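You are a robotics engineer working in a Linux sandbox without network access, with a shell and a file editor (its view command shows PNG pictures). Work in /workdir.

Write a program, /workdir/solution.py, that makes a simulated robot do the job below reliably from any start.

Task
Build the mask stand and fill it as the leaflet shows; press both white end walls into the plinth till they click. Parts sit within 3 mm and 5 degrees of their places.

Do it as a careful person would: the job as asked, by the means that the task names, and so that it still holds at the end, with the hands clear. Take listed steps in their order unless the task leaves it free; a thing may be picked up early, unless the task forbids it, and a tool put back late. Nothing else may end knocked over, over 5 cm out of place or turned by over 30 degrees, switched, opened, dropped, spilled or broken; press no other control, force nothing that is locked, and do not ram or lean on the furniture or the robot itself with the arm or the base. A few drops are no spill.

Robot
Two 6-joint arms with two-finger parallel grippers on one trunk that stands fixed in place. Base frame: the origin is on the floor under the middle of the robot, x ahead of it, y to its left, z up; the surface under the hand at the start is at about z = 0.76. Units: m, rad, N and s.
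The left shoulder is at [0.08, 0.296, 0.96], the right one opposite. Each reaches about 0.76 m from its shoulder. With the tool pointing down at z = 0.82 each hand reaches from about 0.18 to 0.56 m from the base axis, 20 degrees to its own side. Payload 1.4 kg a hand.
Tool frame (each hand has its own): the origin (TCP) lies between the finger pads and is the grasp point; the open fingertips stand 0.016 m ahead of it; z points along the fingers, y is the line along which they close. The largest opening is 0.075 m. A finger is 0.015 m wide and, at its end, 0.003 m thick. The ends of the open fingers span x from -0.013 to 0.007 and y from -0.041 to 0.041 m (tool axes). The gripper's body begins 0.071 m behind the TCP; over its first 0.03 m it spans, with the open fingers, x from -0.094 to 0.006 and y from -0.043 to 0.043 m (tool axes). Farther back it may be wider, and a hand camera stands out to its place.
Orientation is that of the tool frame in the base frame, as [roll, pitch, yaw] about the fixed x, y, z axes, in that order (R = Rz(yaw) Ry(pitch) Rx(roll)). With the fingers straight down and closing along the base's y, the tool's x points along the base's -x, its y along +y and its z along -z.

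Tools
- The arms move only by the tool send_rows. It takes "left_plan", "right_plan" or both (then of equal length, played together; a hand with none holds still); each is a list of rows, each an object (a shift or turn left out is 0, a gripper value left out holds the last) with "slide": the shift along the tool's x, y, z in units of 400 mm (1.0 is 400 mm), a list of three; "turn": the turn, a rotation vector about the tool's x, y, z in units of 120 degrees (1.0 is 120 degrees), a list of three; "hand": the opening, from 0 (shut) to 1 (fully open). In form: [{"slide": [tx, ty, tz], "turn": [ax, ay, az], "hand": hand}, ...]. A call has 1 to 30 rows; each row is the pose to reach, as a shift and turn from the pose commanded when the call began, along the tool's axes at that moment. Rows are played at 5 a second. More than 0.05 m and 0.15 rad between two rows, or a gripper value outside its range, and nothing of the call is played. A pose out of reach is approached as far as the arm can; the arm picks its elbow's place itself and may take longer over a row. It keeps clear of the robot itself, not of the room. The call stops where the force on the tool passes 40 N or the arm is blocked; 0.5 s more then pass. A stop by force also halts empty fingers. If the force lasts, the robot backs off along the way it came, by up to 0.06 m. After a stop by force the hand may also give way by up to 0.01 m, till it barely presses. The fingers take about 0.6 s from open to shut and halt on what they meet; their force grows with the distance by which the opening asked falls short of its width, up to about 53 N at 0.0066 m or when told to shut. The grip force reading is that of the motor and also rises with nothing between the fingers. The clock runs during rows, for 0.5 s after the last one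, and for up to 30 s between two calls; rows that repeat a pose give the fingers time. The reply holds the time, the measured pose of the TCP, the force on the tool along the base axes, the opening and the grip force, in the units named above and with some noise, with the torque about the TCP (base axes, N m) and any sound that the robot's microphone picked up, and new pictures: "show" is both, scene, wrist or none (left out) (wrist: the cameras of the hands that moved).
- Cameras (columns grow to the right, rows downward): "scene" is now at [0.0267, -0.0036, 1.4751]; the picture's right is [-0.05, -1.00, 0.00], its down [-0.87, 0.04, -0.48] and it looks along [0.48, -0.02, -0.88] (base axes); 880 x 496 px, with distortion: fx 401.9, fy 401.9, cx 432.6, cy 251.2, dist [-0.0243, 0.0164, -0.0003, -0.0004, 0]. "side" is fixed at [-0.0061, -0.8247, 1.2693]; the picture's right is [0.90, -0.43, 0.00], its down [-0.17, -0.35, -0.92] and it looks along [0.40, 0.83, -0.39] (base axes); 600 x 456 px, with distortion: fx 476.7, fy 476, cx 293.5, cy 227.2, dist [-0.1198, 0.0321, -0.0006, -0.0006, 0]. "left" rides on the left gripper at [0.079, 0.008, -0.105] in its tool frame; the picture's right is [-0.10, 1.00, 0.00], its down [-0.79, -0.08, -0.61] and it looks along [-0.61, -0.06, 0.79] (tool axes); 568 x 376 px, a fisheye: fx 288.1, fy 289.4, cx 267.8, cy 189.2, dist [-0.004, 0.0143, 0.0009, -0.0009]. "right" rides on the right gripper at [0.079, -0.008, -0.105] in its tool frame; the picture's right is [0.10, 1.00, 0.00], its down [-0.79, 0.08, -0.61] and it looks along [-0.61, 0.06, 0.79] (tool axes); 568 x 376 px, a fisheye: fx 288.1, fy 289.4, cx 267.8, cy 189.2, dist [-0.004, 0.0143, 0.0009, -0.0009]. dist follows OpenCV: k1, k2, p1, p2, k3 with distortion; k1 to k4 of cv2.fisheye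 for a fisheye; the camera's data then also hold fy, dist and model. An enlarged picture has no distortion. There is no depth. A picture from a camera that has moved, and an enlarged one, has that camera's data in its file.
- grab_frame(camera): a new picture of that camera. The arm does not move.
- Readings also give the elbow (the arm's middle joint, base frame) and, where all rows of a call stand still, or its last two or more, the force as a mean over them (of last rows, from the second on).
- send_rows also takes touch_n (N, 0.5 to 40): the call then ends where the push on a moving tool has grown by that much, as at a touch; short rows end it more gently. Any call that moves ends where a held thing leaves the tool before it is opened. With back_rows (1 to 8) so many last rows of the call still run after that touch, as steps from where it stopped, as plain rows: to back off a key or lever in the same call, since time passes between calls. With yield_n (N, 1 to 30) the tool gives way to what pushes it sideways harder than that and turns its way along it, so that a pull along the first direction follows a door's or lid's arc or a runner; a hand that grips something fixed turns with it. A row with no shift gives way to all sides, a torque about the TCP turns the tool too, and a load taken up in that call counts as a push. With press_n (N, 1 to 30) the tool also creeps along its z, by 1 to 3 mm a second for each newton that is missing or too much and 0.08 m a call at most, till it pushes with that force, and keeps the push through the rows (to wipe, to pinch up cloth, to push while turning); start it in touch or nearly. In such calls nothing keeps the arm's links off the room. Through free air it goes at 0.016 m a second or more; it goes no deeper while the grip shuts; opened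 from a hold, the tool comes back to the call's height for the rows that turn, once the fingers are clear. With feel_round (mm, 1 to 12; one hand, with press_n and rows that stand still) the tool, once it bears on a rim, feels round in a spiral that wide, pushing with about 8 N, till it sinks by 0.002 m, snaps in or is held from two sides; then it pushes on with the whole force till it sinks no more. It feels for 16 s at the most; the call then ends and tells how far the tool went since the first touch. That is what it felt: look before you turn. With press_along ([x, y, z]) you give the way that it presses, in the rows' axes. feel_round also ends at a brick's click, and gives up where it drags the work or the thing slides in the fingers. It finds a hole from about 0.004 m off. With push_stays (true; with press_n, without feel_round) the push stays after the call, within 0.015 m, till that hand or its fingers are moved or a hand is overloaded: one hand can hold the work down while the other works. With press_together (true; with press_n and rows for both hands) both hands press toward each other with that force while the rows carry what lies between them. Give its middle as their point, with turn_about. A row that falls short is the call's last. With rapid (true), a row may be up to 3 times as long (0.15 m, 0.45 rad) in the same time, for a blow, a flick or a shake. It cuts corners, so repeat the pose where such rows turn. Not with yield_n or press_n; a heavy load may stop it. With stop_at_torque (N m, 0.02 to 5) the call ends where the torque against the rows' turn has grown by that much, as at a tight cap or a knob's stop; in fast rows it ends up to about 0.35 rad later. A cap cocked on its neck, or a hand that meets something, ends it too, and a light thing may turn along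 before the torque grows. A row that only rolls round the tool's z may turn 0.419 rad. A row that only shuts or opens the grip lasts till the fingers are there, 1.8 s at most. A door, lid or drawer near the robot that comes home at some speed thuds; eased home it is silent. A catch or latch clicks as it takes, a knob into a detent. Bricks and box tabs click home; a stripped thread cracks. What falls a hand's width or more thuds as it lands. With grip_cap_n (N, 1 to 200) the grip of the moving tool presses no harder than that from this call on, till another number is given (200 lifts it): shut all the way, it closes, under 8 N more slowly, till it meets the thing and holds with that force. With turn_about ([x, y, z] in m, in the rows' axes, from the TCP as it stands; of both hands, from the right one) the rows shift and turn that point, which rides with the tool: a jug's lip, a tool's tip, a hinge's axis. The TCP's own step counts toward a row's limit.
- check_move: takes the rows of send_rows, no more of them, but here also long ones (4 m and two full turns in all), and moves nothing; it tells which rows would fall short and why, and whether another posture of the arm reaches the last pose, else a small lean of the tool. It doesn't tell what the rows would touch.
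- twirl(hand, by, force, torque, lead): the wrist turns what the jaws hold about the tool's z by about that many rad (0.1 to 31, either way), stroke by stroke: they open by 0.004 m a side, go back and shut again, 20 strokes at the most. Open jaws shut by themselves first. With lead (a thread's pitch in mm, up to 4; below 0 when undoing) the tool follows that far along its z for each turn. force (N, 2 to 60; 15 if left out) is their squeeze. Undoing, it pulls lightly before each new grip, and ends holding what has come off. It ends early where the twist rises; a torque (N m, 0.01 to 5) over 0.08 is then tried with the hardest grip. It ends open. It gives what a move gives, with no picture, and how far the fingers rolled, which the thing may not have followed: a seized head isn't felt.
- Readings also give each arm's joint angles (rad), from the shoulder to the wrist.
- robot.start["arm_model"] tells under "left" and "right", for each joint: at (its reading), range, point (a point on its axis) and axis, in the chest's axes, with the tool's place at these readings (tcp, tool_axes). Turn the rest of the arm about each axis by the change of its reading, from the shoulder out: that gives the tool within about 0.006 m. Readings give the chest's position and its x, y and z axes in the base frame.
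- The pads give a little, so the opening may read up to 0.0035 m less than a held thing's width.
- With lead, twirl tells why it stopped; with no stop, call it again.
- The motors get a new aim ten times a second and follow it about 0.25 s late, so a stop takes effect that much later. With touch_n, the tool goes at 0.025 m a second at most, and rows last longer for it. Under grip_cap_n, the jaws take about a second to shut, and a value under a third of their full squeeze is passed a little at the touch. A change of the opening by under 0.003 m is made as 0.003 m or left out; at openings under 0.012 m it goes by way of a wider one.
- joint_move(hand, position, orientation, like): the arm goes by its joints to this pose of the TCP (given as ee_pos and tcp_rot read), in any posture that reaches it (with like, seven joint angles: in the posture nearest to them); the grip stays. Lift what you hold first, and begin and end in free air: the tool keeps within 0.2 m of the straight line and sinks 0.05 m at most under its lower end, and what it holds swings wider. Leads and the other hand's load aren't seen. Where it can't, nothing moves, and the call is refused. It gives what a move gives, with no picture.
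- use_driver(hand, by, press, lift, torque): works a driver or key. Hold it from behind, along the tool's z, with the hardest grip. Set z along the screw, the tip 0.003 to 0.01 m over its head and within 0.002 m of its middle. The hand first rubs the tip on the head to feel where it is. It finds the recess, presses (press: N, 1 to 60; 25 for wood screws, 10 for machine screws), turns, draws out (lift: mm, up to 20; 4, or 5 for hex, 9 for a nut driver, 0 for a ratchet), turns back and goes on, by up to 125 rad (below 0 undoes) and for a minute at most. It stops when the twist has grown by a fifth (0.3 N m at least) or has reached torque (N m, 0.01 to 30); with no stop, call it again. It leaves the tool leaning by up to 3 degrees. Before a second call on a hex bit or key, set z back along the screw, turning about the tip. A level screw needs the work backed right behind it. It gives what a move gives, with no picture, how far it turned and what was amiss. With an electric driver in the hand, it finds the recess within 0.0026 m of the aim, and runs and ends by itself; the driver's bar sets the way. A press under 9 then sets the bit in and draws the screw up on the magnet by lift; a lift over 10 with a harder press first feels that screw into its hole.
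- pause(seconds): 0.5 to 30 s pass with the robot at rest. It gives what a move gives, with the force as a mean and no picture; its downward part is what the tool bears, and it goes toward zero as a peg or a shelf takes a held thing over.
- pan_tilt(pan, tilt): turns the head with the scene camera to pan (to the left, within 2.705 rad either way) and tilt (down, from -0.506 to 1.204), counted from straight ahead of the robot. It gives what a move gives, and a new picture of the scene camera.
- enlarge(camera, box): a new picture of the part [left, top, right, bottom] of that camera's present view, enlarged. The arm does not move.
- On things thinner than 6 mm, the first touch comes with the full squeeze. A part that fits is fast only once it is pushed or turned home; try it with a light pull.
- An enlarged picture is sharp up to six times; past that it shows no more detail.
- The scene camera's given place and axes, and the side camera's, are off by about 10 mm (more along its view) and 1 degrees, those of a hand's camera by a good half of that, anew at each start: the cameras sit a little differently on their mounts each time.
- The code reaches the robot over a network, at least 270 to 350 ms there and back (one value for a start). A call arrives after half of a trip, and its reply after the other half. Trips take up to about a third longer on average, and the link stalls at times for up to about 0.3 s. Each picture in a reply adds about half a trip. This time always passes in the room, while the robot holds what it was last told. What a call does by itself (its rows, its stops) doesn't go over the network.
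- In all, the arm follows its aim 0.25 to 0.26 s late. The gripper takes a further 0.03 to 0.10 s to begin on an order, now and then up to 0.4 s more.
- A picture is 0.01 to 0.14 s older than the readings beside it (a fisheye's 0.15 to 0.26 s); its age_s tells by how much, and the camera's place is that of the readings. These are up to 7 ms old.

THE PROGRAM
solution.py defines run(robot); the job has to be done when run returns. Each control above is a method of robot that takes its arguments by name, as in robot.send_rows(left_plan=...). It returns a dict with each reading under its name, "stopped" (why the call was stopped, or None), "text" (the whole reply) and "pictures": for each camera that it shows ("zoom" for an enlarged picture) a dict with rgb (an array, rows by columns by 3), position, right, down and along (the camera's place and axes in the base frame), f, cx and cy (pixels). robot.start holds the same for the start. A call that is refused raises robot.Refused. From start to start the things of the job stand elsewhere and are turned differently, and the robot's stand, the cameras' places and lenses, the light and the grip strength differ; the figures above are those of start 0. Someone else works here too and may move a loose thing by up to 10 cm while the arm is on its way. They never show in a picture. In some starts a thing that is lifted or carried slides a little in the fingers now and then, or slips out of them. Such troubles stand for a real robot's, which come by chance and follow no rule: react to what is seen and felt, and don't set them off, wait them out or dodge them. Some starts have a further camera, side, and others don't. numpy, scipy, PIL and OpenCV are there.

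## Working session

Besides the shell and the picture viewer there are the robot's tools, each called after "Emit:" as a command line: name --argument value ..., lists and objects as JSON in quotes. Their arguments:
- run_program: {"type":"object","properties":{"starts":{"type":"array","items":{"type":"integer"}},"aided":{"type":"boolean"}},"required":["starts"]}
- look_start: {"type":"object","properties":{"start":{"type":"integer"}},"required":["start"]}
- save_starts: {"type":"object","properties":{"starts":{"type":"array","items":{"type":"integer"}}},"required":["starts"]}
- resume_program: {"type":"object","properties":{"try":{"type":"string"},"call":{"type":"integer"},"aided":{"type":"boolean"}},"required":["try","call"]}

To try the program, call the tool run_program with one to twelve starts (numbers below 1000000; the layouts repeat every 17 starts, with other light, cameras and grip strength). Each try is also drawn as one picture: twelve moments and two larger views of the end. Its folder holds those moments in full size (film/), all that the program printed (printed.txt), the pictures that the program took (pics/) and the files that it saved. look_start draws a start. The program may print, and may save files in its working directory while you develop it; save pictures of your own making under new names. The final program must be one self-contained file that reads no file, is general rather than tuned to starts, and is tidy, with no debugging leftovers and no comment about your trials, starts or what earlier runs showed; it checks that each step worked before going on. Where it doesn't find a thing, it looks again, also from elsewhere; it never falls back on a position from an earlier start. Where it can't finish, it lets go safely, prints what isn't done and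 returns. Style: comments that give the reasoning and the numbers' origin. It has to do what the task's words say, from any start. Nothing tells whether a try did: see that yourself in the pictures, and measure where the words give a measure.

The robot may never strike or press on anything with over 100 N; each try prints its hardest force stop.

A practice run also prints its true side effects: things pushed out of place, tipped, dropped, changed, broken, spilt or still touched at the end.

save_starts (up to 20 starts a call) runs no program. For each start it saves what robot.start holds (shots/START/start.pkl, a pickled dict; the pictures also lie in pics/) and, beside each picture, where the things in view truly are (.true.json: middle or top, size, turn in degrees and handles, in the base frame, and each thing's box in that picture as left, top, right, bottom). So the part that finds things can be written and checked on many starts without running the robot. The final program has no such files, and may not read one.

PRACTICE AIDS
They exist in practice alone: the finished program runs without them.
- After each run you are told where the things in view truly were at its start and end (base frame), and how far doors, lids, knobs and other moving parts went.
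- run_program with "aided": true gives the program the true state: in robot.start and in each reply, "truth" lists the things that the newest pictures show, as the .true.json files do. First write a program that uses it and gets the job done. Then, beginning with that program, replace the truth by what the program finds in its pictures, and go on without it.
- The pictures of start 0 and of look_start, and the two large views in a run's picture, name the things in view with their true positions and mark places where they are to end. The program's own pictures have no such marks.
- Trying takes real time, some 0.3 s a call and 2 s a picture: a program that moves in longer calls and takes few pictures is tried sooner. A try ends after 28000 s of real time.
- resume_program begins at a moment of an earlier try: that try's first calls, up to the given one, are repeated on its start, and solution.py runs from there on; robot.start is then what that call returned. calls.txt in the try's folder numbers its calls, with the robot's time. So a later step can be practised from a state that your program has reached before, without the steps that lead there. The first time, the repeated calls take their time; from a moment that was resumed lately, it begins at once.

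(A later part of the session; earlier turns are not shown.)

```bash
cd /workdir; cat src/60_arm.py src/65_route.py
```

```text
# ---------------------------------------------------------------- the arms

class Trouble(Exception):
    """A step did not work out."""


class Listener:
    """The robot's controls, with a count of the sounds in their replies."""

    def __init__(self, robot):
        self.controls, self.start, self.heard = robot, robot.start, Counter()

    def call(self, control, **arguments):
        reply = getattr(self.controls, control)(**arguments)
        for sounds in re.findall(r"heard: (.*)", reply["text"]):
            self.heard.update(re.findall(r"[a-z]+", sounds))
        return reply

    @property
    def latched(self):
        """How many catches hold: each takes with a snap and springs with a pop."""
        return self.heard["snap"] - self.heard["pop"]


class Calibration:
    """Where the hand truly is, given its readings.

    The readings err by millimetres and degrees. The hand's camera shows the
    true pose; a shift of the base, offsets of the joints and a shift of the
    tool are fitted to all that it has shown.
    """

    SPREAD = np.r_[np.array([12, 12, 3]) * MM, np.array([0.3, 0.3, 1]) * DEG,
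                   np.array([1, 1, 1, 2, 2, 3]) * DEG,
                   np.ones(3) * 2 * MM, np.ones(3) * 1.5 * DEG]
    NOISE = np.r_[np.ones(3) * 1.5 * MM, np.ones(3) * 0.35 * DEG]

    def __init__(self, chain):
        self.chain = chain
        self.held, self.pull = np.diag(self.SPREAD ** -2), np.zeros(18)
        self.base, self.offsets, self.tool = np.eye(4), np.zeros(6), np.eye(4)

    def hands(self, q):
        return self.base @ self.chain.forward(q + self.offsets) @ self.tool

    def solve(self, hands):
        """As Chain.solve, for true poses of the hand."""
        q, links = self.chain.solve(inverse(self.base) @ hands
                                    @ inverse(self.tool))
        return q - self.offsets, apply(self.base, links)

    def slopes(self, q):
        T = self.chain.forward(q)[0]
        base = np.eye(6)
        base[:3, 3:] = np.cross(T[:3, 3], np.eye(3))
        return np.c_[base, self.chain.jacobian(q), np.kron(np.eye(2), T[:3, :3])]

    def learn(self, q, hand):
        A = self.slopes(q) / self.NOISE[:, None]
        known = np.linalg.solve(self.held, self.pull)
        miss = gap(self.hands(q)[0], hand) / self.NOISE
        self.held += A.T @ A
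        self.pull += A.T @ (miss + A @ known)
        base, self.offsets, tool = np.linalg.solve(self.held, self.pull).reshape(3, 6)
        self.base, self.tool = nudged(np.eye(4), base), nudged(np.eye(4), tool)

    def doubt(self, q):
        """How many millimetres and degrees the estimate may be off."""
        A = self.slopes(q)
        spread = np.sqrt(np.diag(A @ np.linalg.solve(self.held, A.T))
                         + self.NOISE ** 2)
        return spread[:3].max() / MM, spread[3:].max() / DEG


class Arm:
    """One arm, moved by true poses of its hand."""

    # Friction lets each joint rest this far (rad) either side of its aim. A
    # tremor of twice that, fading out, leaves the tool within half a
    # millimetre. Shoulder and elbow swing against each other to keep it small.
    TREMOR = np.array([4.5, 12, -10.5, 13, 9, 8]) * 1e-3
    FADE = np.linspace(2.4, 0.8, 10)
    STIFFNESS = np.array([80.0, 80, 80, 10, 10, 10])  # N m per rad
    WIDEST = 75 * MM

    def __init__(self, robot, side):
        self.robot, self.side = robot, side
        start = robot.start
        chest = pose(np.array(start["chest axes"]).T, start["chest position"])
        self.chain = Chain(start["arm_model"][side], chest)
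        self.calibration = Calibration(self.chain)
        self.note(start)
        self.lens = start["pictures"][side]
        self.mount = inverse(self.read) @ camera_pose(self.lens)
        self.camera = Body(side + " camera")
        self.order = self.read      # the pose last commanded
        self.adrift = True          # ... which is only a guess at times
        self.sag = np.zeros(6)      # aim less reading of the joints, at rest
        self.leftover = np.zeros(6)  # what the calibration misses just here
        self.load = self.grip = None  # the held part, and the hand in its frame
        self.width = 0.0            # of the part, between the fingers
        self.play_room = 0.0        # how far each finger may open from it

    def note(self, reply):
        self.reply = reply
        angles = Rotation.from_euler("xyz", reply[self.side + "_tcp_rot"])
        self.read = pose(angles.as_matrix(), reply[self.side + "_ee_pos"])
        self.q = self.chain.solve(self.read)[0][0]
        self.opening = reply[self.side + "_gripper_width"]

    @property
    def hand(self):
        return nudged(self.calibration.hands(self.q)[0], self.leftover)

    def holds(self):
        """Whether the fingers stand as far apart as the load is wide there.
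        The pads give by up to 3.5 mm."""
        return max(self.width - 5 * MM, 0.4 * MM) < self.opening < self.width + 4 * MM

    def saw_hand_at(self, hand):
        self.calibration.learn(self.q, hand)
        self.leftover = gap(self.calibration.hands(self.q)[0], hand)

    def joints(self, hands):
        return self.calibration.solve(
            np.array([nudged(T, -self.leftover) for T in hands]))[0]

    def spare(self, hands):
        return self.chain.spare(self.calibration.solve(np.asarray(hands))[0])

    def bend(self, force, point):
        """How far each joint, and with them a point that rides with the hand,
        yields to a force on that point. To push with a force, the joints'
        aims have to lead by just as much."""
        J = self.chain.jacobian(self.q)
        J = J[:3] + np.cross(J[3:].T, point - self.hand[:3, 3]).T
        turns = force @ J / self.STIFFNESS
        return turns, turns @ J.T

    def boxes(self, hands, opening):
        """The hand, the wrist and the two long links at each of its poses."""
        hands = np.reshape(hands, (-1, 4, 4))
        elbow, wrist, cross = self.calibration.solve(hands)[1].transpose(1, 0, 2)
        hinge = unit(np.cross(Z, cross - self.chain.points[0]))
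        # The wrist's link runs 0.0735 m down and 0.04 m back to the crossing;
        # the sideways hinge's motor sticks out 0.1 m ahead of that.
        outward = rotated(unit(wrist - cross), hinge,
                          np.array(90 * DEG + np.arctan2(0.04, 0.0735)))
        links = ((self.chain.shoulder + 0 * elbow, elbow, 0.04),
                 (elbow, wrist, 0.036), (wrist, cross, 0.04),
                 (cross, cross + 0.07 * outward, 0.034))
        sets = [Boxes.riding(hands, hand_boxes(opening))]
        for start, end, half in links:
            along = unit(end - start)
            axes = np.stack([along, hinge, np.cross(along, hinge)], 2)
            halves = np.full(start.shape, half)
            halves[:, 0] = np.linalg.norm(end - start, axis=1) / 2 + 0.8 * half
            sets.append(Boxes((start + end)[:, None] / 2, axes[:, None],
                              halves[:, None]))
        return Boxes.join(sets)

    def play(self, aims, opening=None, **options):
        """Send rows of joint aims."""
        low, high = self.chain.limits.T
        orders = []
        for T in self.chain.forward(np.clip(aims, low + 0.004, high - 0.004)):
            orders += line(([self.order] + orders)[-1], T, 0.048, 0.145)
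        for first in range(0, len(orders), 30):
            rows = []
            for T in orders[first:first + 30]:
                step = inverse(self.order) @ T
                rows.append({"slide": (step[:3, 3] / 0.4).tolist(),
                             "turn": (turn_vector(step) / (120 * DEG)).tolist()})
                if opening is not None:
                    rows[-1]["hand"] = float(np.clip(opening / self.WIDEST, 0, 1))
            self.note(self.robot.call("send_rows", **{self.side + "_plan": rows}, **options))
            self.order = T
            if self.load:
                self.load.T = self.hand @ inverse(self.grip)
            if self.reply["stopped"] or "out of reach" in self.reply["text"]:
                self.order, self.adrift = self.read, True
                raise Trouble(f"the {self.side} arm was stopped: "
                              f"{self.reply['stopped'] or 'out of reach'}")

    def regain(self):
        """Make the commanded pose known again, by an order in the base frame."""
        q = np.clip(self.q + self.sag, *(self.chain.limits + [0.02, -0.02]).T)
        self.order = self.chain.forward(q)[0]
        angles = Rotation.from_matrix(self.order[:3, :3]).as_euler("xyz")
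        self.note(self.robot.call(
            "joint_move", hand=self.side, position=self.order[:3, 3].tolist(),
            orientation=angles.tolist(), like=np.insert(q, 2, 0).tolist()))
        self.adrift = False

    def follow(self, q, tremor=0.0, free=True, **options):
        """Go through joint angles, trembling on the way if asked, and settle
        at the last. If that is in free air, the sag is noted."""
        sizes = np.r_[np.full(len(q), tremor), self.FADE, 0]
        sizes *= (-1) ** np.arange(len(sizes))[::-1]
        q = np.vstack([q] + [q[-1]] * (len(self.FADE) + 1))
        self.play(q + self.sag + np.outer(sizes, self.TREMOR), **options)
        if free:
            self.sag += 0.45 * np.clip(q[-1] - self.q, -0.02, 0.02)

    def creep(self, q):
        """Go through joint angles with no tremor, which would shake what the
        hand touches. Instead, each moving joint's aim leads by its friction."""
        way = np.vstack([self.q, q, q[-1], q[-1]])
        lead = np.clip((way[3:] - way[:-3]) / 0.004, -1, 1) * abs(self.TREMOR)
        self.play(np.vstack([q + lead, q[-1] + lead[-1]]) + self.sag)

    def glide(self, goal, pace=0.012, **options):
        """Move the hand along a straight line, so many metres to a row."""
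        hands = line(self.hand, goal, pace, pace * 4)
        if self.spare(hands).min() < -0.01:
            raise Trouble(f"the {self.side} arm can't reach that far")
        self.follow(self.joints(hands), **options)

    def set_opening(self, opening, **options):
        aim = self.chain.solve(self.order)[0]
        self.play(np.repeat(aim, 3, 0), opening, **options)


# ------------------------------------------------------------------ routes

SWING = np.array([0.5, 0.5, 0.4, 0.25, 0.2, 0.12])  # tool's metres per rad


class Route:
    """A way for an arm from where it is to a pose of its hand: the shortest
    one through random postures that keeps clear, checked lazily."""

    # Fast moves stray by up to 10 mm and slow ones by half of that.
    MARGINS = (25 * MM, 14 * MM)

    def __init__(self, arm, goal, obstacles, opening):
        self.arm, self.goal = arm, goal
        self.obstacles, self.opening = obstacles, opening
        self.ends = np.vstack([arm.q, arm.joints([goal])])
        if arm.chain.spare(self.ends)[1] < -0.01:
            raise Trouble(f"the {arm.side} arm can't reach that far")
        self.end_room = self.room(self.ends)
        self.rng = np.random.default_rng(0)
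        for self.margin in self.MARGINS:
            self.corners = self.search()
            if self.corners is not None:
                return
        raise Trouble(f"the {arm.side} arm finds no clear way")

    def room(self, q):
        arm = self.arm
        hands = arm.calibration.hands(q)
        boxes = [arm.boxes(hands, self.opening)]
        if arm.load:
            boxes.append(Boxes.riding(hands @ inverse(arm.grip),
                                      arm.load.shape.bounds))
        return Boxes.join(boxes).clearance(self.obstacles)

    def clear(self, q):
        """The ends may be close to things; from there on the gap has to grow."""
        away = np.linalg.norm((q[:, None] - self.ends) * SWING, axis=2)
        needed = (self.end_room - 0.25 * abs(self.end_room) - MM + 0.1 * away).min(1)
        return self.room(q) >= np.minimum(needed, self.margin)

    @staticmethod
    def between(a, b):
        count = int(np.linalg.norm((b - a) * SWING) / 0.01) + 2
        return np.linspace(a, b, count)

    def exits(self):
        """Postures on straight lines from both ends, to get out of narrows."""
        hands = []
        for T in (self.arm.hand, self.goal):
            across = unit(T[:3, 1] * [1, 1, 0])
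            ways = [Z] + [unit(rotated(across, Z, np.array(k * 90 * DEG)) + rise * Z)
                          for k in range(4) for rise in (0, 1)]
            hands += [shifted(T, far * way) for way in ways for far in (0.035, 0.07, 0.11)]
        return self.arm.joints(hands)

    def postures(self, spread, count=200):
        """Poses above the straight way, and postures scattered round them."""
        arm, start, (first, last) = self.arm, self.arm.hand, self.ends
        shares = np.clip(self.rng.uniform(-0.5, 1.5, count), 0, 1)
        lifts = self.rng.uniform(0, 0.2, count)
        step = gap(start, self.goal)
        q = arm.joints([shifted(nudged(start, share * step), lift * Z)
                        for share, lift in zip(shares, lifts)])
        lost = arm.chain.spare(q) < -0.5
        q[lost] = first + np.outer(shares[lost], last - first)
        q += self.rng.normal(0, spread, q.shape) / np.maximum(SWING, 0.4)
        return np.clip(q, *(arm.chain.limits + [0.06, -0.06]).T)

    def passable(self, a, b):
        return self.clear(self.between(a, b)).all()

    def search(self):
        if self.passable(*self.ends):
            return self.ends
        nodes, checked = self.ends, {}
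        for spread in (0, 0.01, 0.04, 0.1, 0.2):
            more = self.postures(spread) if spread else self.exits()
            more = more[self.arm.chain.spare(more) > 0.05]
            nodes = np.vstack([nodes, more[self.clear(more)][:70]])
            lengths = np.linalg.norm((nodes[:, None] - nodes) * SWING, axis=2)
            near = lengths.argsort(1).argsort(1) <= 12
            lengths *= near | near.T
            for _ in range(300):
                for leg, good in checked.items():
                    lengths[leg] *= good
                before = shortest_path(lengths, indices=0, return_predecessors=True)[1]
                way = [1]
                while way[0] > 0:
                    way.insert(0, before[way[0]])
                if way[0] < 0:
                    break
                legs = list(zip(way, way[1:]))
                for a, b in legs:
                    if (a, b) not in checked:
                        checked[a, b] = checked[b, a] = self.passable(nodes[a], nodes[b])
                if all(checked[leg] for leg in legs):
                    return self.shortened(nodes[way])
        return None

    def shortened(self, corners):
        if len(corners) <= 2:
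            return corners
        k = next((k for k in range(len(corners) - 1, 1, -1)
                  if self.passable(corners[0], corners[k])), 1)
        return np.vstack([corners[:1], self.shortened(corners[k:])])

    def rows(self, pace):
        """Joint angles row by row: slow at the corners and where it is tight."""
        rows = []
        for a, b in zip(self.corners, self.corners[1:]):
            q = self.between(a, b)
            gone = np.linalg.norm((q - a) * SWING, axis=1)
            ramp = np.sqrt(0.02 * (np.minimum(gone, gone[-1] - gone) + 0.003))
            tight = np.maximum(1.5 * (self.room(q) - 7 * MM), 0.007)
            speed = np.minimum(np.minimum(ramp, tight), pace)
            time = np.r_[0, np.cumsum(np.diff(gone) / np.minimum(speed[1:], speed[:-1]))]
            ticks = np.linspace(0, time[-1], int(time[-1]) + 2)[1:]
            rows.append(a + np.outer(np.interp(ticks, time, np.linspace(0, 1, len(q))), b - a))
        return np.vstack(rows)
```

```bash
cd /workdir; cat src/70_bench.py src/80_grips.py
```

```text
# --------------------------------------------------------------- the bench

class Part(Body):
    """A thing on the table. A part of the stand has a place in the plinth's
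    frame, and may go in either way round. It clears the stand at `entry`
    above that place, and meets its close fit at `mouth` (millimetres)."""

    click_force = None  # what it took to click a wall home
    origin = None       # where it was taken from
    drop = 0.0          # how far above its place it is to be let go

    def __init__(self, name, shape, place=None, entry=0, either_way=False, mouth=None):
        super().__init__(name, shape)
        self.place, self.either_way = place, either_way
        self.entry, self.mouth = entry * MM, (mouth or entry) * MM

    @property
    def corners(self):
        ends = np.array(np.meshgrid(*self.shape.bounds.T)).reshape(3, -1).T
        return apply(self.T, ends)


def upright(T, z):
    """The pose stood up straight at a height, facing the same way."""
    return at(*T[:2, 3], z) @ spin(Z, heading(T[:3, 1]) - 90 * DEG)


class Bench:
    """What is known of the things on the table, and the means to look."""

    HAND_BOX = [120, 0, 420, 200]  # the fingers and all that lies ahead of them
    WIDE_BOX = [70, 0, 470, 265]

    def __init__(self, robot):
        self.robot = Listener(robot)
        self.arms = self.left, self.right = [Arm(self.robot, side)
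                                             for side in ("left", "right")]
        self.rng = np.random.default_rng(0)
        self.lens = robot.start["pictures"]["scene"]
        self.head = Body("scene camera", T=camera_pose(self.lens))
        self.board, self.blocks = Part("board", BOARD), Part("blocks", BLOCKS)
        self.leaflet = Part("leaflet", LEAFLET)
        self.plinth = Part("plinth", PLINTH)
        self.blocks.carrier, self.blocks.local = self.board, at()
        top = PLINTH_TOP * MM
        self.walls = [Part(f"{side} wall", WALL,
                           at(0, y * MM, SLOT_FLOOR * MM) @ spin(Z, 90 * DEG), 14, True)
                      for side, y in (("left", SLOT_Y), ("right", -SLOT_Y))]
        # The middle grooves begin at the floor of the rail's notch.
        self.panels = [Part(f"{colour} panel", PANELS[colour], at(x * MM, 0, top), 116,
                            mouth=116 if x else 106)
                       for colour, x in (("blue", GROOVE_X), ("orange", 0),
                                         ("green", -GROOVE_X))]
        self.bundles = [Part(f"{colour} bundle", BUNDLES[colour], at(x * MM, 0, top),
                             entry, True)
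                        for colour, x, entry in (("yellow", -GROOVE_X / 2, 62),
                                                 ("blue", GROOVE_X / 2, 116))]
        self.rail = Part("header rail", RAIL, at(z=117 * MM), 21, True, 11)
        self.steps = self.walls, self.panels, self.bundles, [self.rail]
        self.parts = sum(self.steps, [])
        self.pops = 0  # how many had been heard when the walls were last pressed

    @property
    def things(self):
        every = [self.board, self.blocks, self.plinth, self.leaflet] + self.parts
        return [thing for thing in every if thing.T is not None]

    def other(self, arm):
        return self.left if arm is self.right else self.right

    def holder(self, part):
        return next((arm for arm in self.arms if arm.load is part), None)

    def on_plinth(self, part):
        """Whether a part's middle is over the plinth."""
        middle = apply(inverse(self.plinth.T) @ part.T, part.shape.middle)
        return (abs(middle[:2]) < PLINTH.high[:2]).all()

    def obstacles(self, arm, but=(), parked=False):
        """All that an arm has to keep clear of; the other arm as well, unless
        that is going to be parked."""
        sets = [Boxes.riding(thing.T, thing.shape.hull) for thing in self.things
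                if thing is not arm.load and thing not in but]
        # The table and the robot's mast; and whatever is piled up beside the
        # board, taken to be 160 mm high on its left and 40 mm on its right.
        sets.append(Boxes.riding(at(), corners_of(
            [(TABLE_EDGE / MM, 1500, -1500, 1500, 700, TABLE_Z / MM),
             (-60, 90, -70, 70, 0, 1600)])))
        if self.board.T is not None:
            sets.append(Boxes.riding(self.board.T, corners_of(
                [(-250, 500, 430, 900, -10, 150), (100, 500, -900, -370, -10, 20)])))
        other = self.other(arm)
        if not parked:
            sets.append(other.boxes(other.hand, other.opening))
        return Boxes.join(sets)

    def travel(self, arm, goal, opening=None):
        """Take the hand to a pose by a clear way."""
        if arm.adrift:
            arm.regain()
        arm.leftover = np.zeros(6)
        route = Route(arm, goal, self.obstacles(arm), max(arm.opening, opening or 0))
        arm.follow(route.rows(0.03 if arm.load else 0.045), opening=opening)

    def park(self, arm):
        """Put the arm out of the way and out of the scene camera's view."""
        side = 1 if arm is self.left else -1
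        height, tilt = (1.1, 35) if arm.load else (1.03, 15)
        home = (at(0.27, side * 0.47, height) @ spin(Z, side * 35 * DEG)
                @ spin(Y, -tilt * DEG) @ DOWN)
        if apart(arm.hand, home)[0] > 0.05:
            self.travel(arm, home)

    def hand_view(self, arm, box=HAND_BOX):
        reply = self.robot.call("enlarge", camera=arm.side, box=box)
        arm.camera.T = arm.hand @ arm.mount
        view = View(reply["pictures"]["zoom"], arm.camera)
        other = self.other(arm)
        view.blockers = Boxes.join([
            Boxes.riding(arm.hand, np.vstack([finger_boxes(arm.opening), HAND_BODY])),
            other.boxes(other.hand, other.opening)])
        return view

    def head_view(self, points=None, margin=12):
        """The scene camera's picture, enlarged to fit some points if given."""
        lens = self.lens
        size = np.array(lens["rgb"].shape[1::-1])
        middle = half = size / 2
        if points is not None:
            local = apply(inverse(self.head.T), points)
            rays = local[:, :2] / local[:, 2:]
            rays *= 1 + lens["dist"][0] * np.sum(rays ** 2, 1, keepdims=True)
            pixels = lens["f"] * rays + [lens["cx"], lens["cy"]]
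            span = np.ptp(pixels, axis=0) + 2 * margin
            half = size * np.clip(max(span / size), 1 / 6, 1) / 2
            middle = np.clip((pixels.max(0) + pixels.min(0)) / 2, half, size - half)
        box = np.r_[middle - half, middle + half].round().astype(int).tolist()
        reply = self.robot.call("enlarge", camera="scene", box=box)
        view = View(reply["pictures"]["zoom"], self.head)
        view.blockers = Boxes.join([a.boxes(a.hand, a.opening) for a in self.arms])
        return view

    def board_view(self):
        """The board with a rim round it, a wide one on the far side."""
        return self.head_view(apply(self.board.T, [
            (x, y, z) for x, z in ((-0.19, 0), (0.3, 0.1)) for y in (-0.38, 0.38)]))

    def stand_view(self, part):
        return self.head_view(np.vstack([part.corners, self.plinth.corners]))

    def aim_head(self, view, doubt):
        """Fit the scene camera, which may be off by 10 mm and a degree, and
        with it all known things; these stay on the level they rest on."""
        free = [t for t in self.things if not t.carrier]
        for doubt, tries in ((doubt, 200), (0.2, 30)):
            priors = [self.prior(thing, 7 * doubt) for thing in free]
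            fit = Fit([view], self.things, self.things, free + [self.head],
                      priors + [Prior(self.head, self.head.T, 10 * doubt, doubt)], tries)
        return fit

    def calibrate_mount(self, arm, view):
        """Find where the camera sits on the hand, from the open fingers."""
        camera = Body("camera", T=arm.mount)
        fingers = Body("fingers", FINGERS, np.eye(4))
        view.camera, blockers, view.blockers = camera, view.blockers, None
        fit = Fit([view], [fingers], [], [camera],
                  [Prior(camera, arm.mount, (4, 4, 6), 0.6)], tries=200)
        view.camera, view.blockers = arm.camera, blockers
        if fit.support()[1] < 0.6:
            return False
        arm.mount = camera.T
        return True

    def locate_hand(self, arm, view):
        """Fit the hand's camera to the things whose poses are known."""
        known = [thing for thing in self.things if thing is not arm.load]
        guess, best = arm.camera.T, (-1, 0, None)
        mm, deg = arm.calibration.doubt(arm.q)
        for attempt, widen in enumerate((1.3, 3, 2, 2)):
            arm.camera.T = guess if attempt < 2 else best[2]
            Fit([view], known, self.things, [arm.camera],
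                [Prior(arm.camera, arm.camera.T, widen * mm, widen * deg)],
                200 if attempt or deg > 1 else 40)
            fit = Fit([view], known, self.things, [arm.camera],
                      [Prior(arm.camera, arm.camera.T, 2, 0.5)], 16)
            count, share = fit.support()
            if share > best[0] + 0.03 * attempt:
                best = share, count, arm.camera.T
            # True fits find three quarters of their edges or more.
            if best[0] > 0.72 or count < 80:
                break
        share, count, arm.camera.T = best
        return share > 0.4 and count > 80

    def prior(self, thing, loose=1):
        """Where a thing should be now, given where it was last seen."""
        T, slide = thing.T, 2 * loose
        if thing.carrier is self.plinth:
            return Prior(thing, thing.local, 1, 0.7, anchor=self.plinth)
        if thing in (self.plinth, self.board):
            return Prior(thing, upright(T, BOARD_Z), (slide, slide, 0.1), (0.03, 0.03, 1))
        for floor in (BOARD_Z, TABLE_Z, BOARD_Z + PLINTH_TOP * MM):
            if T[2, 2] > 0.997 and abs(T[2, 3] - floor) < 4 * MM:
                return Prior(thing, upright(T, floor), (slide, slide, 0.3), (0.2, 0.8, 1))
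        return Prior(thing, T, slide, 1.5)

    def load_prior(self, arm, loose, slide):
        """The pads fix a held part's plane; within that plane it can slide."""
        across = abs(arm.grip[:3, 1]) > 0.7
        return Prior(arm.load, inverse(arm.camera.T) @ arm.load.T,
                     np.where(across, 0.7 * loose, slide),
                     np.where(across, slide, 0.5 * loose), arm.camera, arm.grip[:3, 3])

    def follow_load(self, arm, views, loose):
        """Look for the held part ever further from where it was in the
        fingers. A farther find has to match clearly better."""
        held = arm.camera.T @ inverse(arm.grip @ arm.mount)
        best = -1, held
        for slide in (2, 5, 10, 10):
            arm.load.T = held if slide < 10 else best[1]
            share = Fit(views, [arm.load], self.things, [arm.load],
                        [self.load_prior(arm, loose, slide)], 15 * slide).support()[1]
            if share > best[0] + 0.05:
                best = share, arm.load.T
        arm.load.T = best[1]

    def look(self, arm, focus=(), overhead=None, loose=1):
        """Look with the hand's camera, and with the scene camera at the
        points given; update the hand, its load and the things in focus."""
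        views = [self.hand_view(arm)]
        if not self.locate_hand(arm, views[0]):
            arm.camera.T = arm.hand @ arm.mount
        free = [arm.camera] + list(focus)
        priors = [Prior(arm.camera, arm.camera.T, 2, 0.5)]
        priors += [self.prior(thing) for thing in focus]
        if overhead is not None:
            views.append(self.head_view(overhead))
            free.append(self.head)
            priors.append(Prior(self.head, self.head.T, 0.5, 0.05))
        if arm.load:
            self.follow_load(arm, views, loose)
            free.append(arm.load)
            priors.append(self.load_prior(arm, 1, 2))
        fit = Fit(views, self.things, self.things, free, priors)
        arm.saw_hand_at(arm.camera.T @ inverse(arm.mount))
        if arm.load:
            arm.grip = inverse(arm.load.T) @ arm.hand
        return fit


# ------------------------------------------------------------------- grips

REACH_MARGIN = 0.09  # rad; the sag and the tremor need about half of it
# A finger seen from the side, in millimetres along the tool's x and z.
FINGER_SIDE = np.vstack([np.linspace(a, b, 20) for a, b in pairwise(
    [(7, 0, -12), (7, 0, 16), (-4, 0, 16), (-13, 0, 7), (-20, 0, -12)])]) * MM

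# Ways to hold a part: the hand's poses in the part's frame and what each of
# them costs, the part's width between the fingers, and the most play that
# these can have on either side.
Grips = namedtuple("Grips", "holds costs width play")


def face_grips(shape, edges, depths, pitch, slants):
    """Grips on a part's two faces over some of its edges (0 is the top, 180
    the foot), so many millimetres deep and apart. The hand may slant within
    the part's plane."""
    holds, costs = [], []
    for edge in edges:
        frame = at(*shape.middle) @ spin(X, edge * DEG)
        _, long, high = abs(frame[:3, :3]) @ shape.size / 2 / MM
        end = (round(long) - 15) // pitch * pitch
        for y, depth, slant, side in product(range(-end, end + 1, pitch), depths,
                                             slants, (-90, 90)):
            if depth < 2 * high - 20:
                holds.append(frame @ at(0, y * MM, (high - depth) * MM)
                             @ spin(X, slant * DEG) @ spin(Z, side * DEG) @ DOWN)
                costs.append((slant / 45) ** 2 + (y / 60) ** 2 + ((depth - 18) / 25) ** 2)
    holds, costs = np.array(holds), np.array(costs)
    hand = Boxes.riding(holds, np.vstack([HAND_BODY, HAND_CAMERA]))
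    clear = hand.clearance(Boxes.riding(at(), shape.bounds), 0.01) > 5 * MM
    return Grips(holds[clear], costs[clear], shape.size[0], 0.012)


def flat_grips(part):
    """Pinches on the edges of a part that lies flat, with the fingertips 1 mm
    above its underside: across its height, or with one finger in a notch."""
    shape, thick = part.shape, part.shape.size[0]
    down = -np.sign(part.T[2, 0]) * X
    # Each pinch: its spots (y, z in mm), its axis, width and play, and the way
    # along z to the floor of its notch, which the finger stops 2 mm short of.
    pinches = [([(y, shape.middle[2] / MM) for y in range(-75, 76, 15)],
                Z, shape.size[2], 0.008, 0)]
    if shape is RAIL:
        pinches.append(([(-111.8, 9), (111.8, 9)], Y, 12.4 * MM, 5 * MM, 1))
    if shape is WALL:
        pinches.append(([(-31.3, 122), (31.3, 122)], Y, 49.4 * MM, 4 * MM, -1))
    for spots, axis, width, play, inward in pinches:
        holds, costs = [], []
        for (y, z), side, slant in product(spots, (-1, 1), range(-60, 61, 10)):
            R = np.c_[np.cross(side * axis, down), side * axis, down] @ turn(Y * slant * DEG)
            finger = FINGER_SIDE @ R.T
            depths = finger @ down
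            touching = finger[depths > depths.max() - thick]
            aside = (inward * (touching[:, 2] * inward).max() * Z if inward
                     else touching[:, 1].mean() * Y)
            holds.append(pose(R, np.array([0, y, z]) * MM - aside
                              + down * (thick / 2 - MM - depths.max())))
            # A thin part swings in the fingers unless it is held near its middle.
            costs.append((slant / 45) ** 2 + abs(y) * MM / (5 * thick))
        if width < Arm.WIDEST:
            yield Grips(np.array(holds), np.array(costs), width,
                        min(play, (Arm.WIDEST - width) / 2))


def awkwardness(arm, hands, opening, obstacles, least_gap=1.5 * MM, margin=REACH_MARGIN):
    """A cost for each pose of the hand, which grows as it nears the arm's
    limits or an obstacle, and is infinite where it comes too near."""
    spare = arm.spare(hands)
    cost = np.full(len(hands), np.inf)
    can = np.flatnonzero(spare > margin)
    for some in np.array_split(can, len(can) // 200 + 1):
        if len(some):
            room = arm.boxes(hands[some], opening).clearance(obstacles, 0.02) / MM
            tight = np.where(room > 1, 4 / np.maximum(room, 1), 5 - room)
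            cost[some] = np.where(room * MM > least_gap, 0.07 / spare[some] + tight, np.inf)
    return cost


def roomiest_opening(hand, width, obstacles, play=0.012):
    """The opening at which the fingers keep farthest both from the part
    between them and from all round it. (Under 12 mm they open wider first.)"""
    plays = np.minimum(np.array([4, 6, 8, 10, 12]) * MM, play)
    openings = np.clip(width + 2 * plays, 0.014, Arm.WIDEST)
    rooms = [Boxes.riding(hand, finger_boxes(opening)).clearance(obstacles)[0]
             for opening in openings]
    return openings[np.argmax(np.minimum(plays, rooms))]


def way_out(arm, hand, opening, obstacles, far):
    """A pose from which the fingers can come in straight, and to which they
    can leave: back along the tool, straight up, or something in between. At
    the end of the arm's reach, a shorter way has to do."""
    for share in (1, 0.7, 0.45):
        ends = [shifted(hand, share * far * unit(up * Z - (1 - up) * hand[:3, 2]))
                for up in (0, 0.35, 0.7, 1)]
        costs = [awkwardness(arm, np.array(line(hand, end, 0.01, 1)), opening,
                             obstacles, -1, 0.04).sum() for end in ends]
        if min(costs) < np.inf:
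            break
    return ends[np.argmin(costs)]


def leaning(holds, degrees):
    """The same grips with the hand leaning across the part's plane."""
    closings = spin(Y, degrees * DEG) @ holds
    closings[..., :3, 3] = holds[..., :3, 3]
    return closings


class Plan:
    """What it costs either hand to take a part, to pass it on and to place
    it. Where one hand takes it well and the other places it well, or where
    it has to be taken by its edges, it goes from hand to hand."""

    HANDOVER = 2.0  # about what a grip at a slant of 60 degrees costs

    def __init__(self, bench, part, failures=0):
        self.bench, self.part, self.failures = bench, part, failures
        self.obstacles = {arm: bench.obstacles(arm, [part], parked=True) for arm in bench.arms}
        # Where the hand doesn't fit between the walls, a panel may be let go a
        # little early: it is deep in its grooves by then, and slides home.
        self.places = list(product([part.place] + [part.place @ HALF_TURN] * part.either_way,
                                   (0, 0.015, 0.03) if part in bench.panels else (0,)))
        self.fine = face_grips(part.shape, [0], (-1, 4, 12, 22, 35), 15, range(-70, 71, 10))
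        self.coarse = face_grips(part.shape, [0], (12, 22, 35), 30, range(-60, 61, 20))
        self.between = face_grips(part.shape, (0, 90, 180, 270), [22], 30, range(-40, 41, 20))

    def summed(self, arm, stops, **limits):
        """Half the awkwardness of each grip over some stops of the hand."""
        costs = np.zeros(len(stops[0][0]))
        for hands, opening in stops:
            can = np.isfinite(costs)
            if can.any():
                costs[can] += awkwardness(arm, hands[can], opening,
                                          self.obstacles[arm], **limits) / 2
        return costs

    def placing(self, arm, holds, **limits):
        """The cost of each grip for each way that the part may be placed."""
        part = self.part
        return np.array([drop / 0.025 + self.summed(arm, [
            (at(z=z) @ self.bench.plinth.T @ place @ holds, part.shape.size[0] + 0.006)
            for z in (drop, part.entry / 2, part.entry + 0.02)], **limits)
            for place, drop in self.places])

    def taking(self, arm, grips, lean=0, lift=0.0):
        hands = at(z=lift) @ self.part.T @ leaning(grips.holds, lean)
        # Inside the stand the fingers have little room to open.
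        play = min(grips.play, 0.004 if self.bench.on_plinth(self.part) else 0.008)
        costs = self.summed(arm, [(hands, grips.width + 2 * play),
                                  (at(z=0.025) @ hands, grips.width)],
                            least_gap=-MM if lift else 1.5 * MM)
        if lean:
            # The more the hand leans, the deeper the far finger has to get hold.
            room = self.part.shape.high[1:] - abs(grips.holds[:, 1:3, 3])
            costs[(room < np.array([25, 0.85 * abs(lean)]) * MM).any(1)] = np.inf
        # After failures, chance has a say, so that the same grip isn't tried for ever.
        return costs + (lean / 15) ** 2 + self.bench.rng.random(len(hands)) * self.failures / 2

    @cached_property
    def finishing(self):
        return {arm: self.fine.costs + self.placing(arm, self.fine.holds).min(0)
                for arm in self.bench.arms}

    def passing(self, hold, width, options):
        """The cost of going on by each of the other hand's options (grips and
        their costs), next to a hand that holds the part so."""
        holds, costs = options
        there = Boxes.riding(hold, hand_boxes(width + 0.016))
        room = np.minimum(*(Boxes.riding(holds @ at(z=-back), hand_boxes(
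            self.fine.width + 0.024)).clearance(there) for back in (0, 0.05)))
        return self.HANDOVER + costs + np.where(room > 0.015, 0.01 / room.clip(0.015), np.inf)

    @cached_property
    def options(self):
        """For each arm, grips in which it may be handed the part, and the cost
        from there on: first those to hand it back from, then those to place it."""
        last, options = {}, {}
        for arm, costs in self.finishing.items():
            best = np.argsort(costs)[:120]
            last[arm] = self.fine.holds[best], costs[best]
        for arm, (holds, costs) in last.items():
            back = [self.passing(hold, self.fine.width, last[self.bench.other(arm)]).min()
                    for hold in self.between.holds] + self.between.costs / 2
            options[arm] = np.vstack([self.between.holds, holds]), np.r_[back, costs]
        return options

    def first_grip(self):
        """The arm that is to take the part, the set of grips, the one to use
        and the lean of the hand as it closes. A bundle is free to rock, and
        swings into line with a leaning hand."""
        part, bench = self.part, self.bench
        stands = part.T[2, 2] > 0.7
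        leans = (0, -12, 12, -24, 24, -36, 36) if part in bench.bundles else (0,)
        least, choice = np.inf, None
        for arm, lean in product(bench.arms if stands else [], leans[:3]):
            costs = self.finishing[arm] + self.taking(arm, self.fine, lean)
            if costs.min() < least:
                least, choice = costs.min(), (arm, self.fine, self.fine.holds[costs.argmin()], lean)
        for grips, arm, lean in product([self.coarse] if stands else flat_grips(part),
                                        bench.arms if least > self.HANDOVER + 1 else [], leans):
            # The floor has to be touched, so clearance is judged a bit above.
            costs = self.taking(arm, grips, lean, 0 if stands else 0.006)
            costs += grips.costs * (0.2 if stands else 0.5)
            for k in np.argsort(costs):
                if costs[k] + self.HANDOVER + 1 >= least:
                    break
                cost = costs[k] + self.passing(grips.holds[k], grips.width,
                                               self.options[bench.other(arm)]).min()
                if cost < least:
                    least, choice = cost, (arm, grips, grips.holds[k], lean)
        print("plan", part.name, "%.1f" % least)
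        if not choice:
            raise Trouble(f"no hand can take the {part.name} to its place")
        return choice

    def meeting(self, giver):
        """The other hand's grip, and a pose of the part in the free space over
        the board at which both arms have reach to spare and keep apart; or None."""
        bench, part, taker = self.bench, self.part, self.bench.other(giver)
        holds = self.options[taker][0]
        costs = self.passing(giver.grip, giver.width, self.options[taker])
        poses = np.tile(np.eye(4), (30000, 1, 1))
        poses[:, :3, :3] = Rotation.random(len(poses), random_state=bench.rng).as_matrix()
        poses[:, :3, 3] = bench.rng.uniform((0.3, -0.15, 0.98), (0.5, 0.15, 1.1), (len(poses), 3))
        poses = poses @ at(*-part.shape.middle)
        for k in np.argsort(costs)[:min(12, np.isfinite(costs).sum())]:
            hands = [(arm, poses @ grip @ at(z=-back)) for back in (0, 0.065)
                     for arm, grip in ((giver, giver.grip), (taker, holds[k]))]
            spare = np.min([arm.spare(T) for arm, T in hands], 0)
            # Hands that point down keep the board in their cameras' view.
            ease = np.where(spare > 0.2, 0.3 / spare.clip(0.2), np.inf) + sum(
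                T[:, 2, 2] for _, T in hands[:2])
            for n in np.argsort(ease)[:min(400, np.isfinite(ease).sum())]:
                boxes = [arm.boxes(T[n], 0.05) for arm, T in hands]
                boxes.append(Boxes.riding(poses[n], part.shape.bounds))
                if (Boxes.join(boxes).clearance(self.obstacles[giver])[0] > 0.03
                        and boxes[0].clearance(Boxes.join(boxes[1:4:2]))[0] > 0.012):
                    return holds[k], poses[n]
        return None
```

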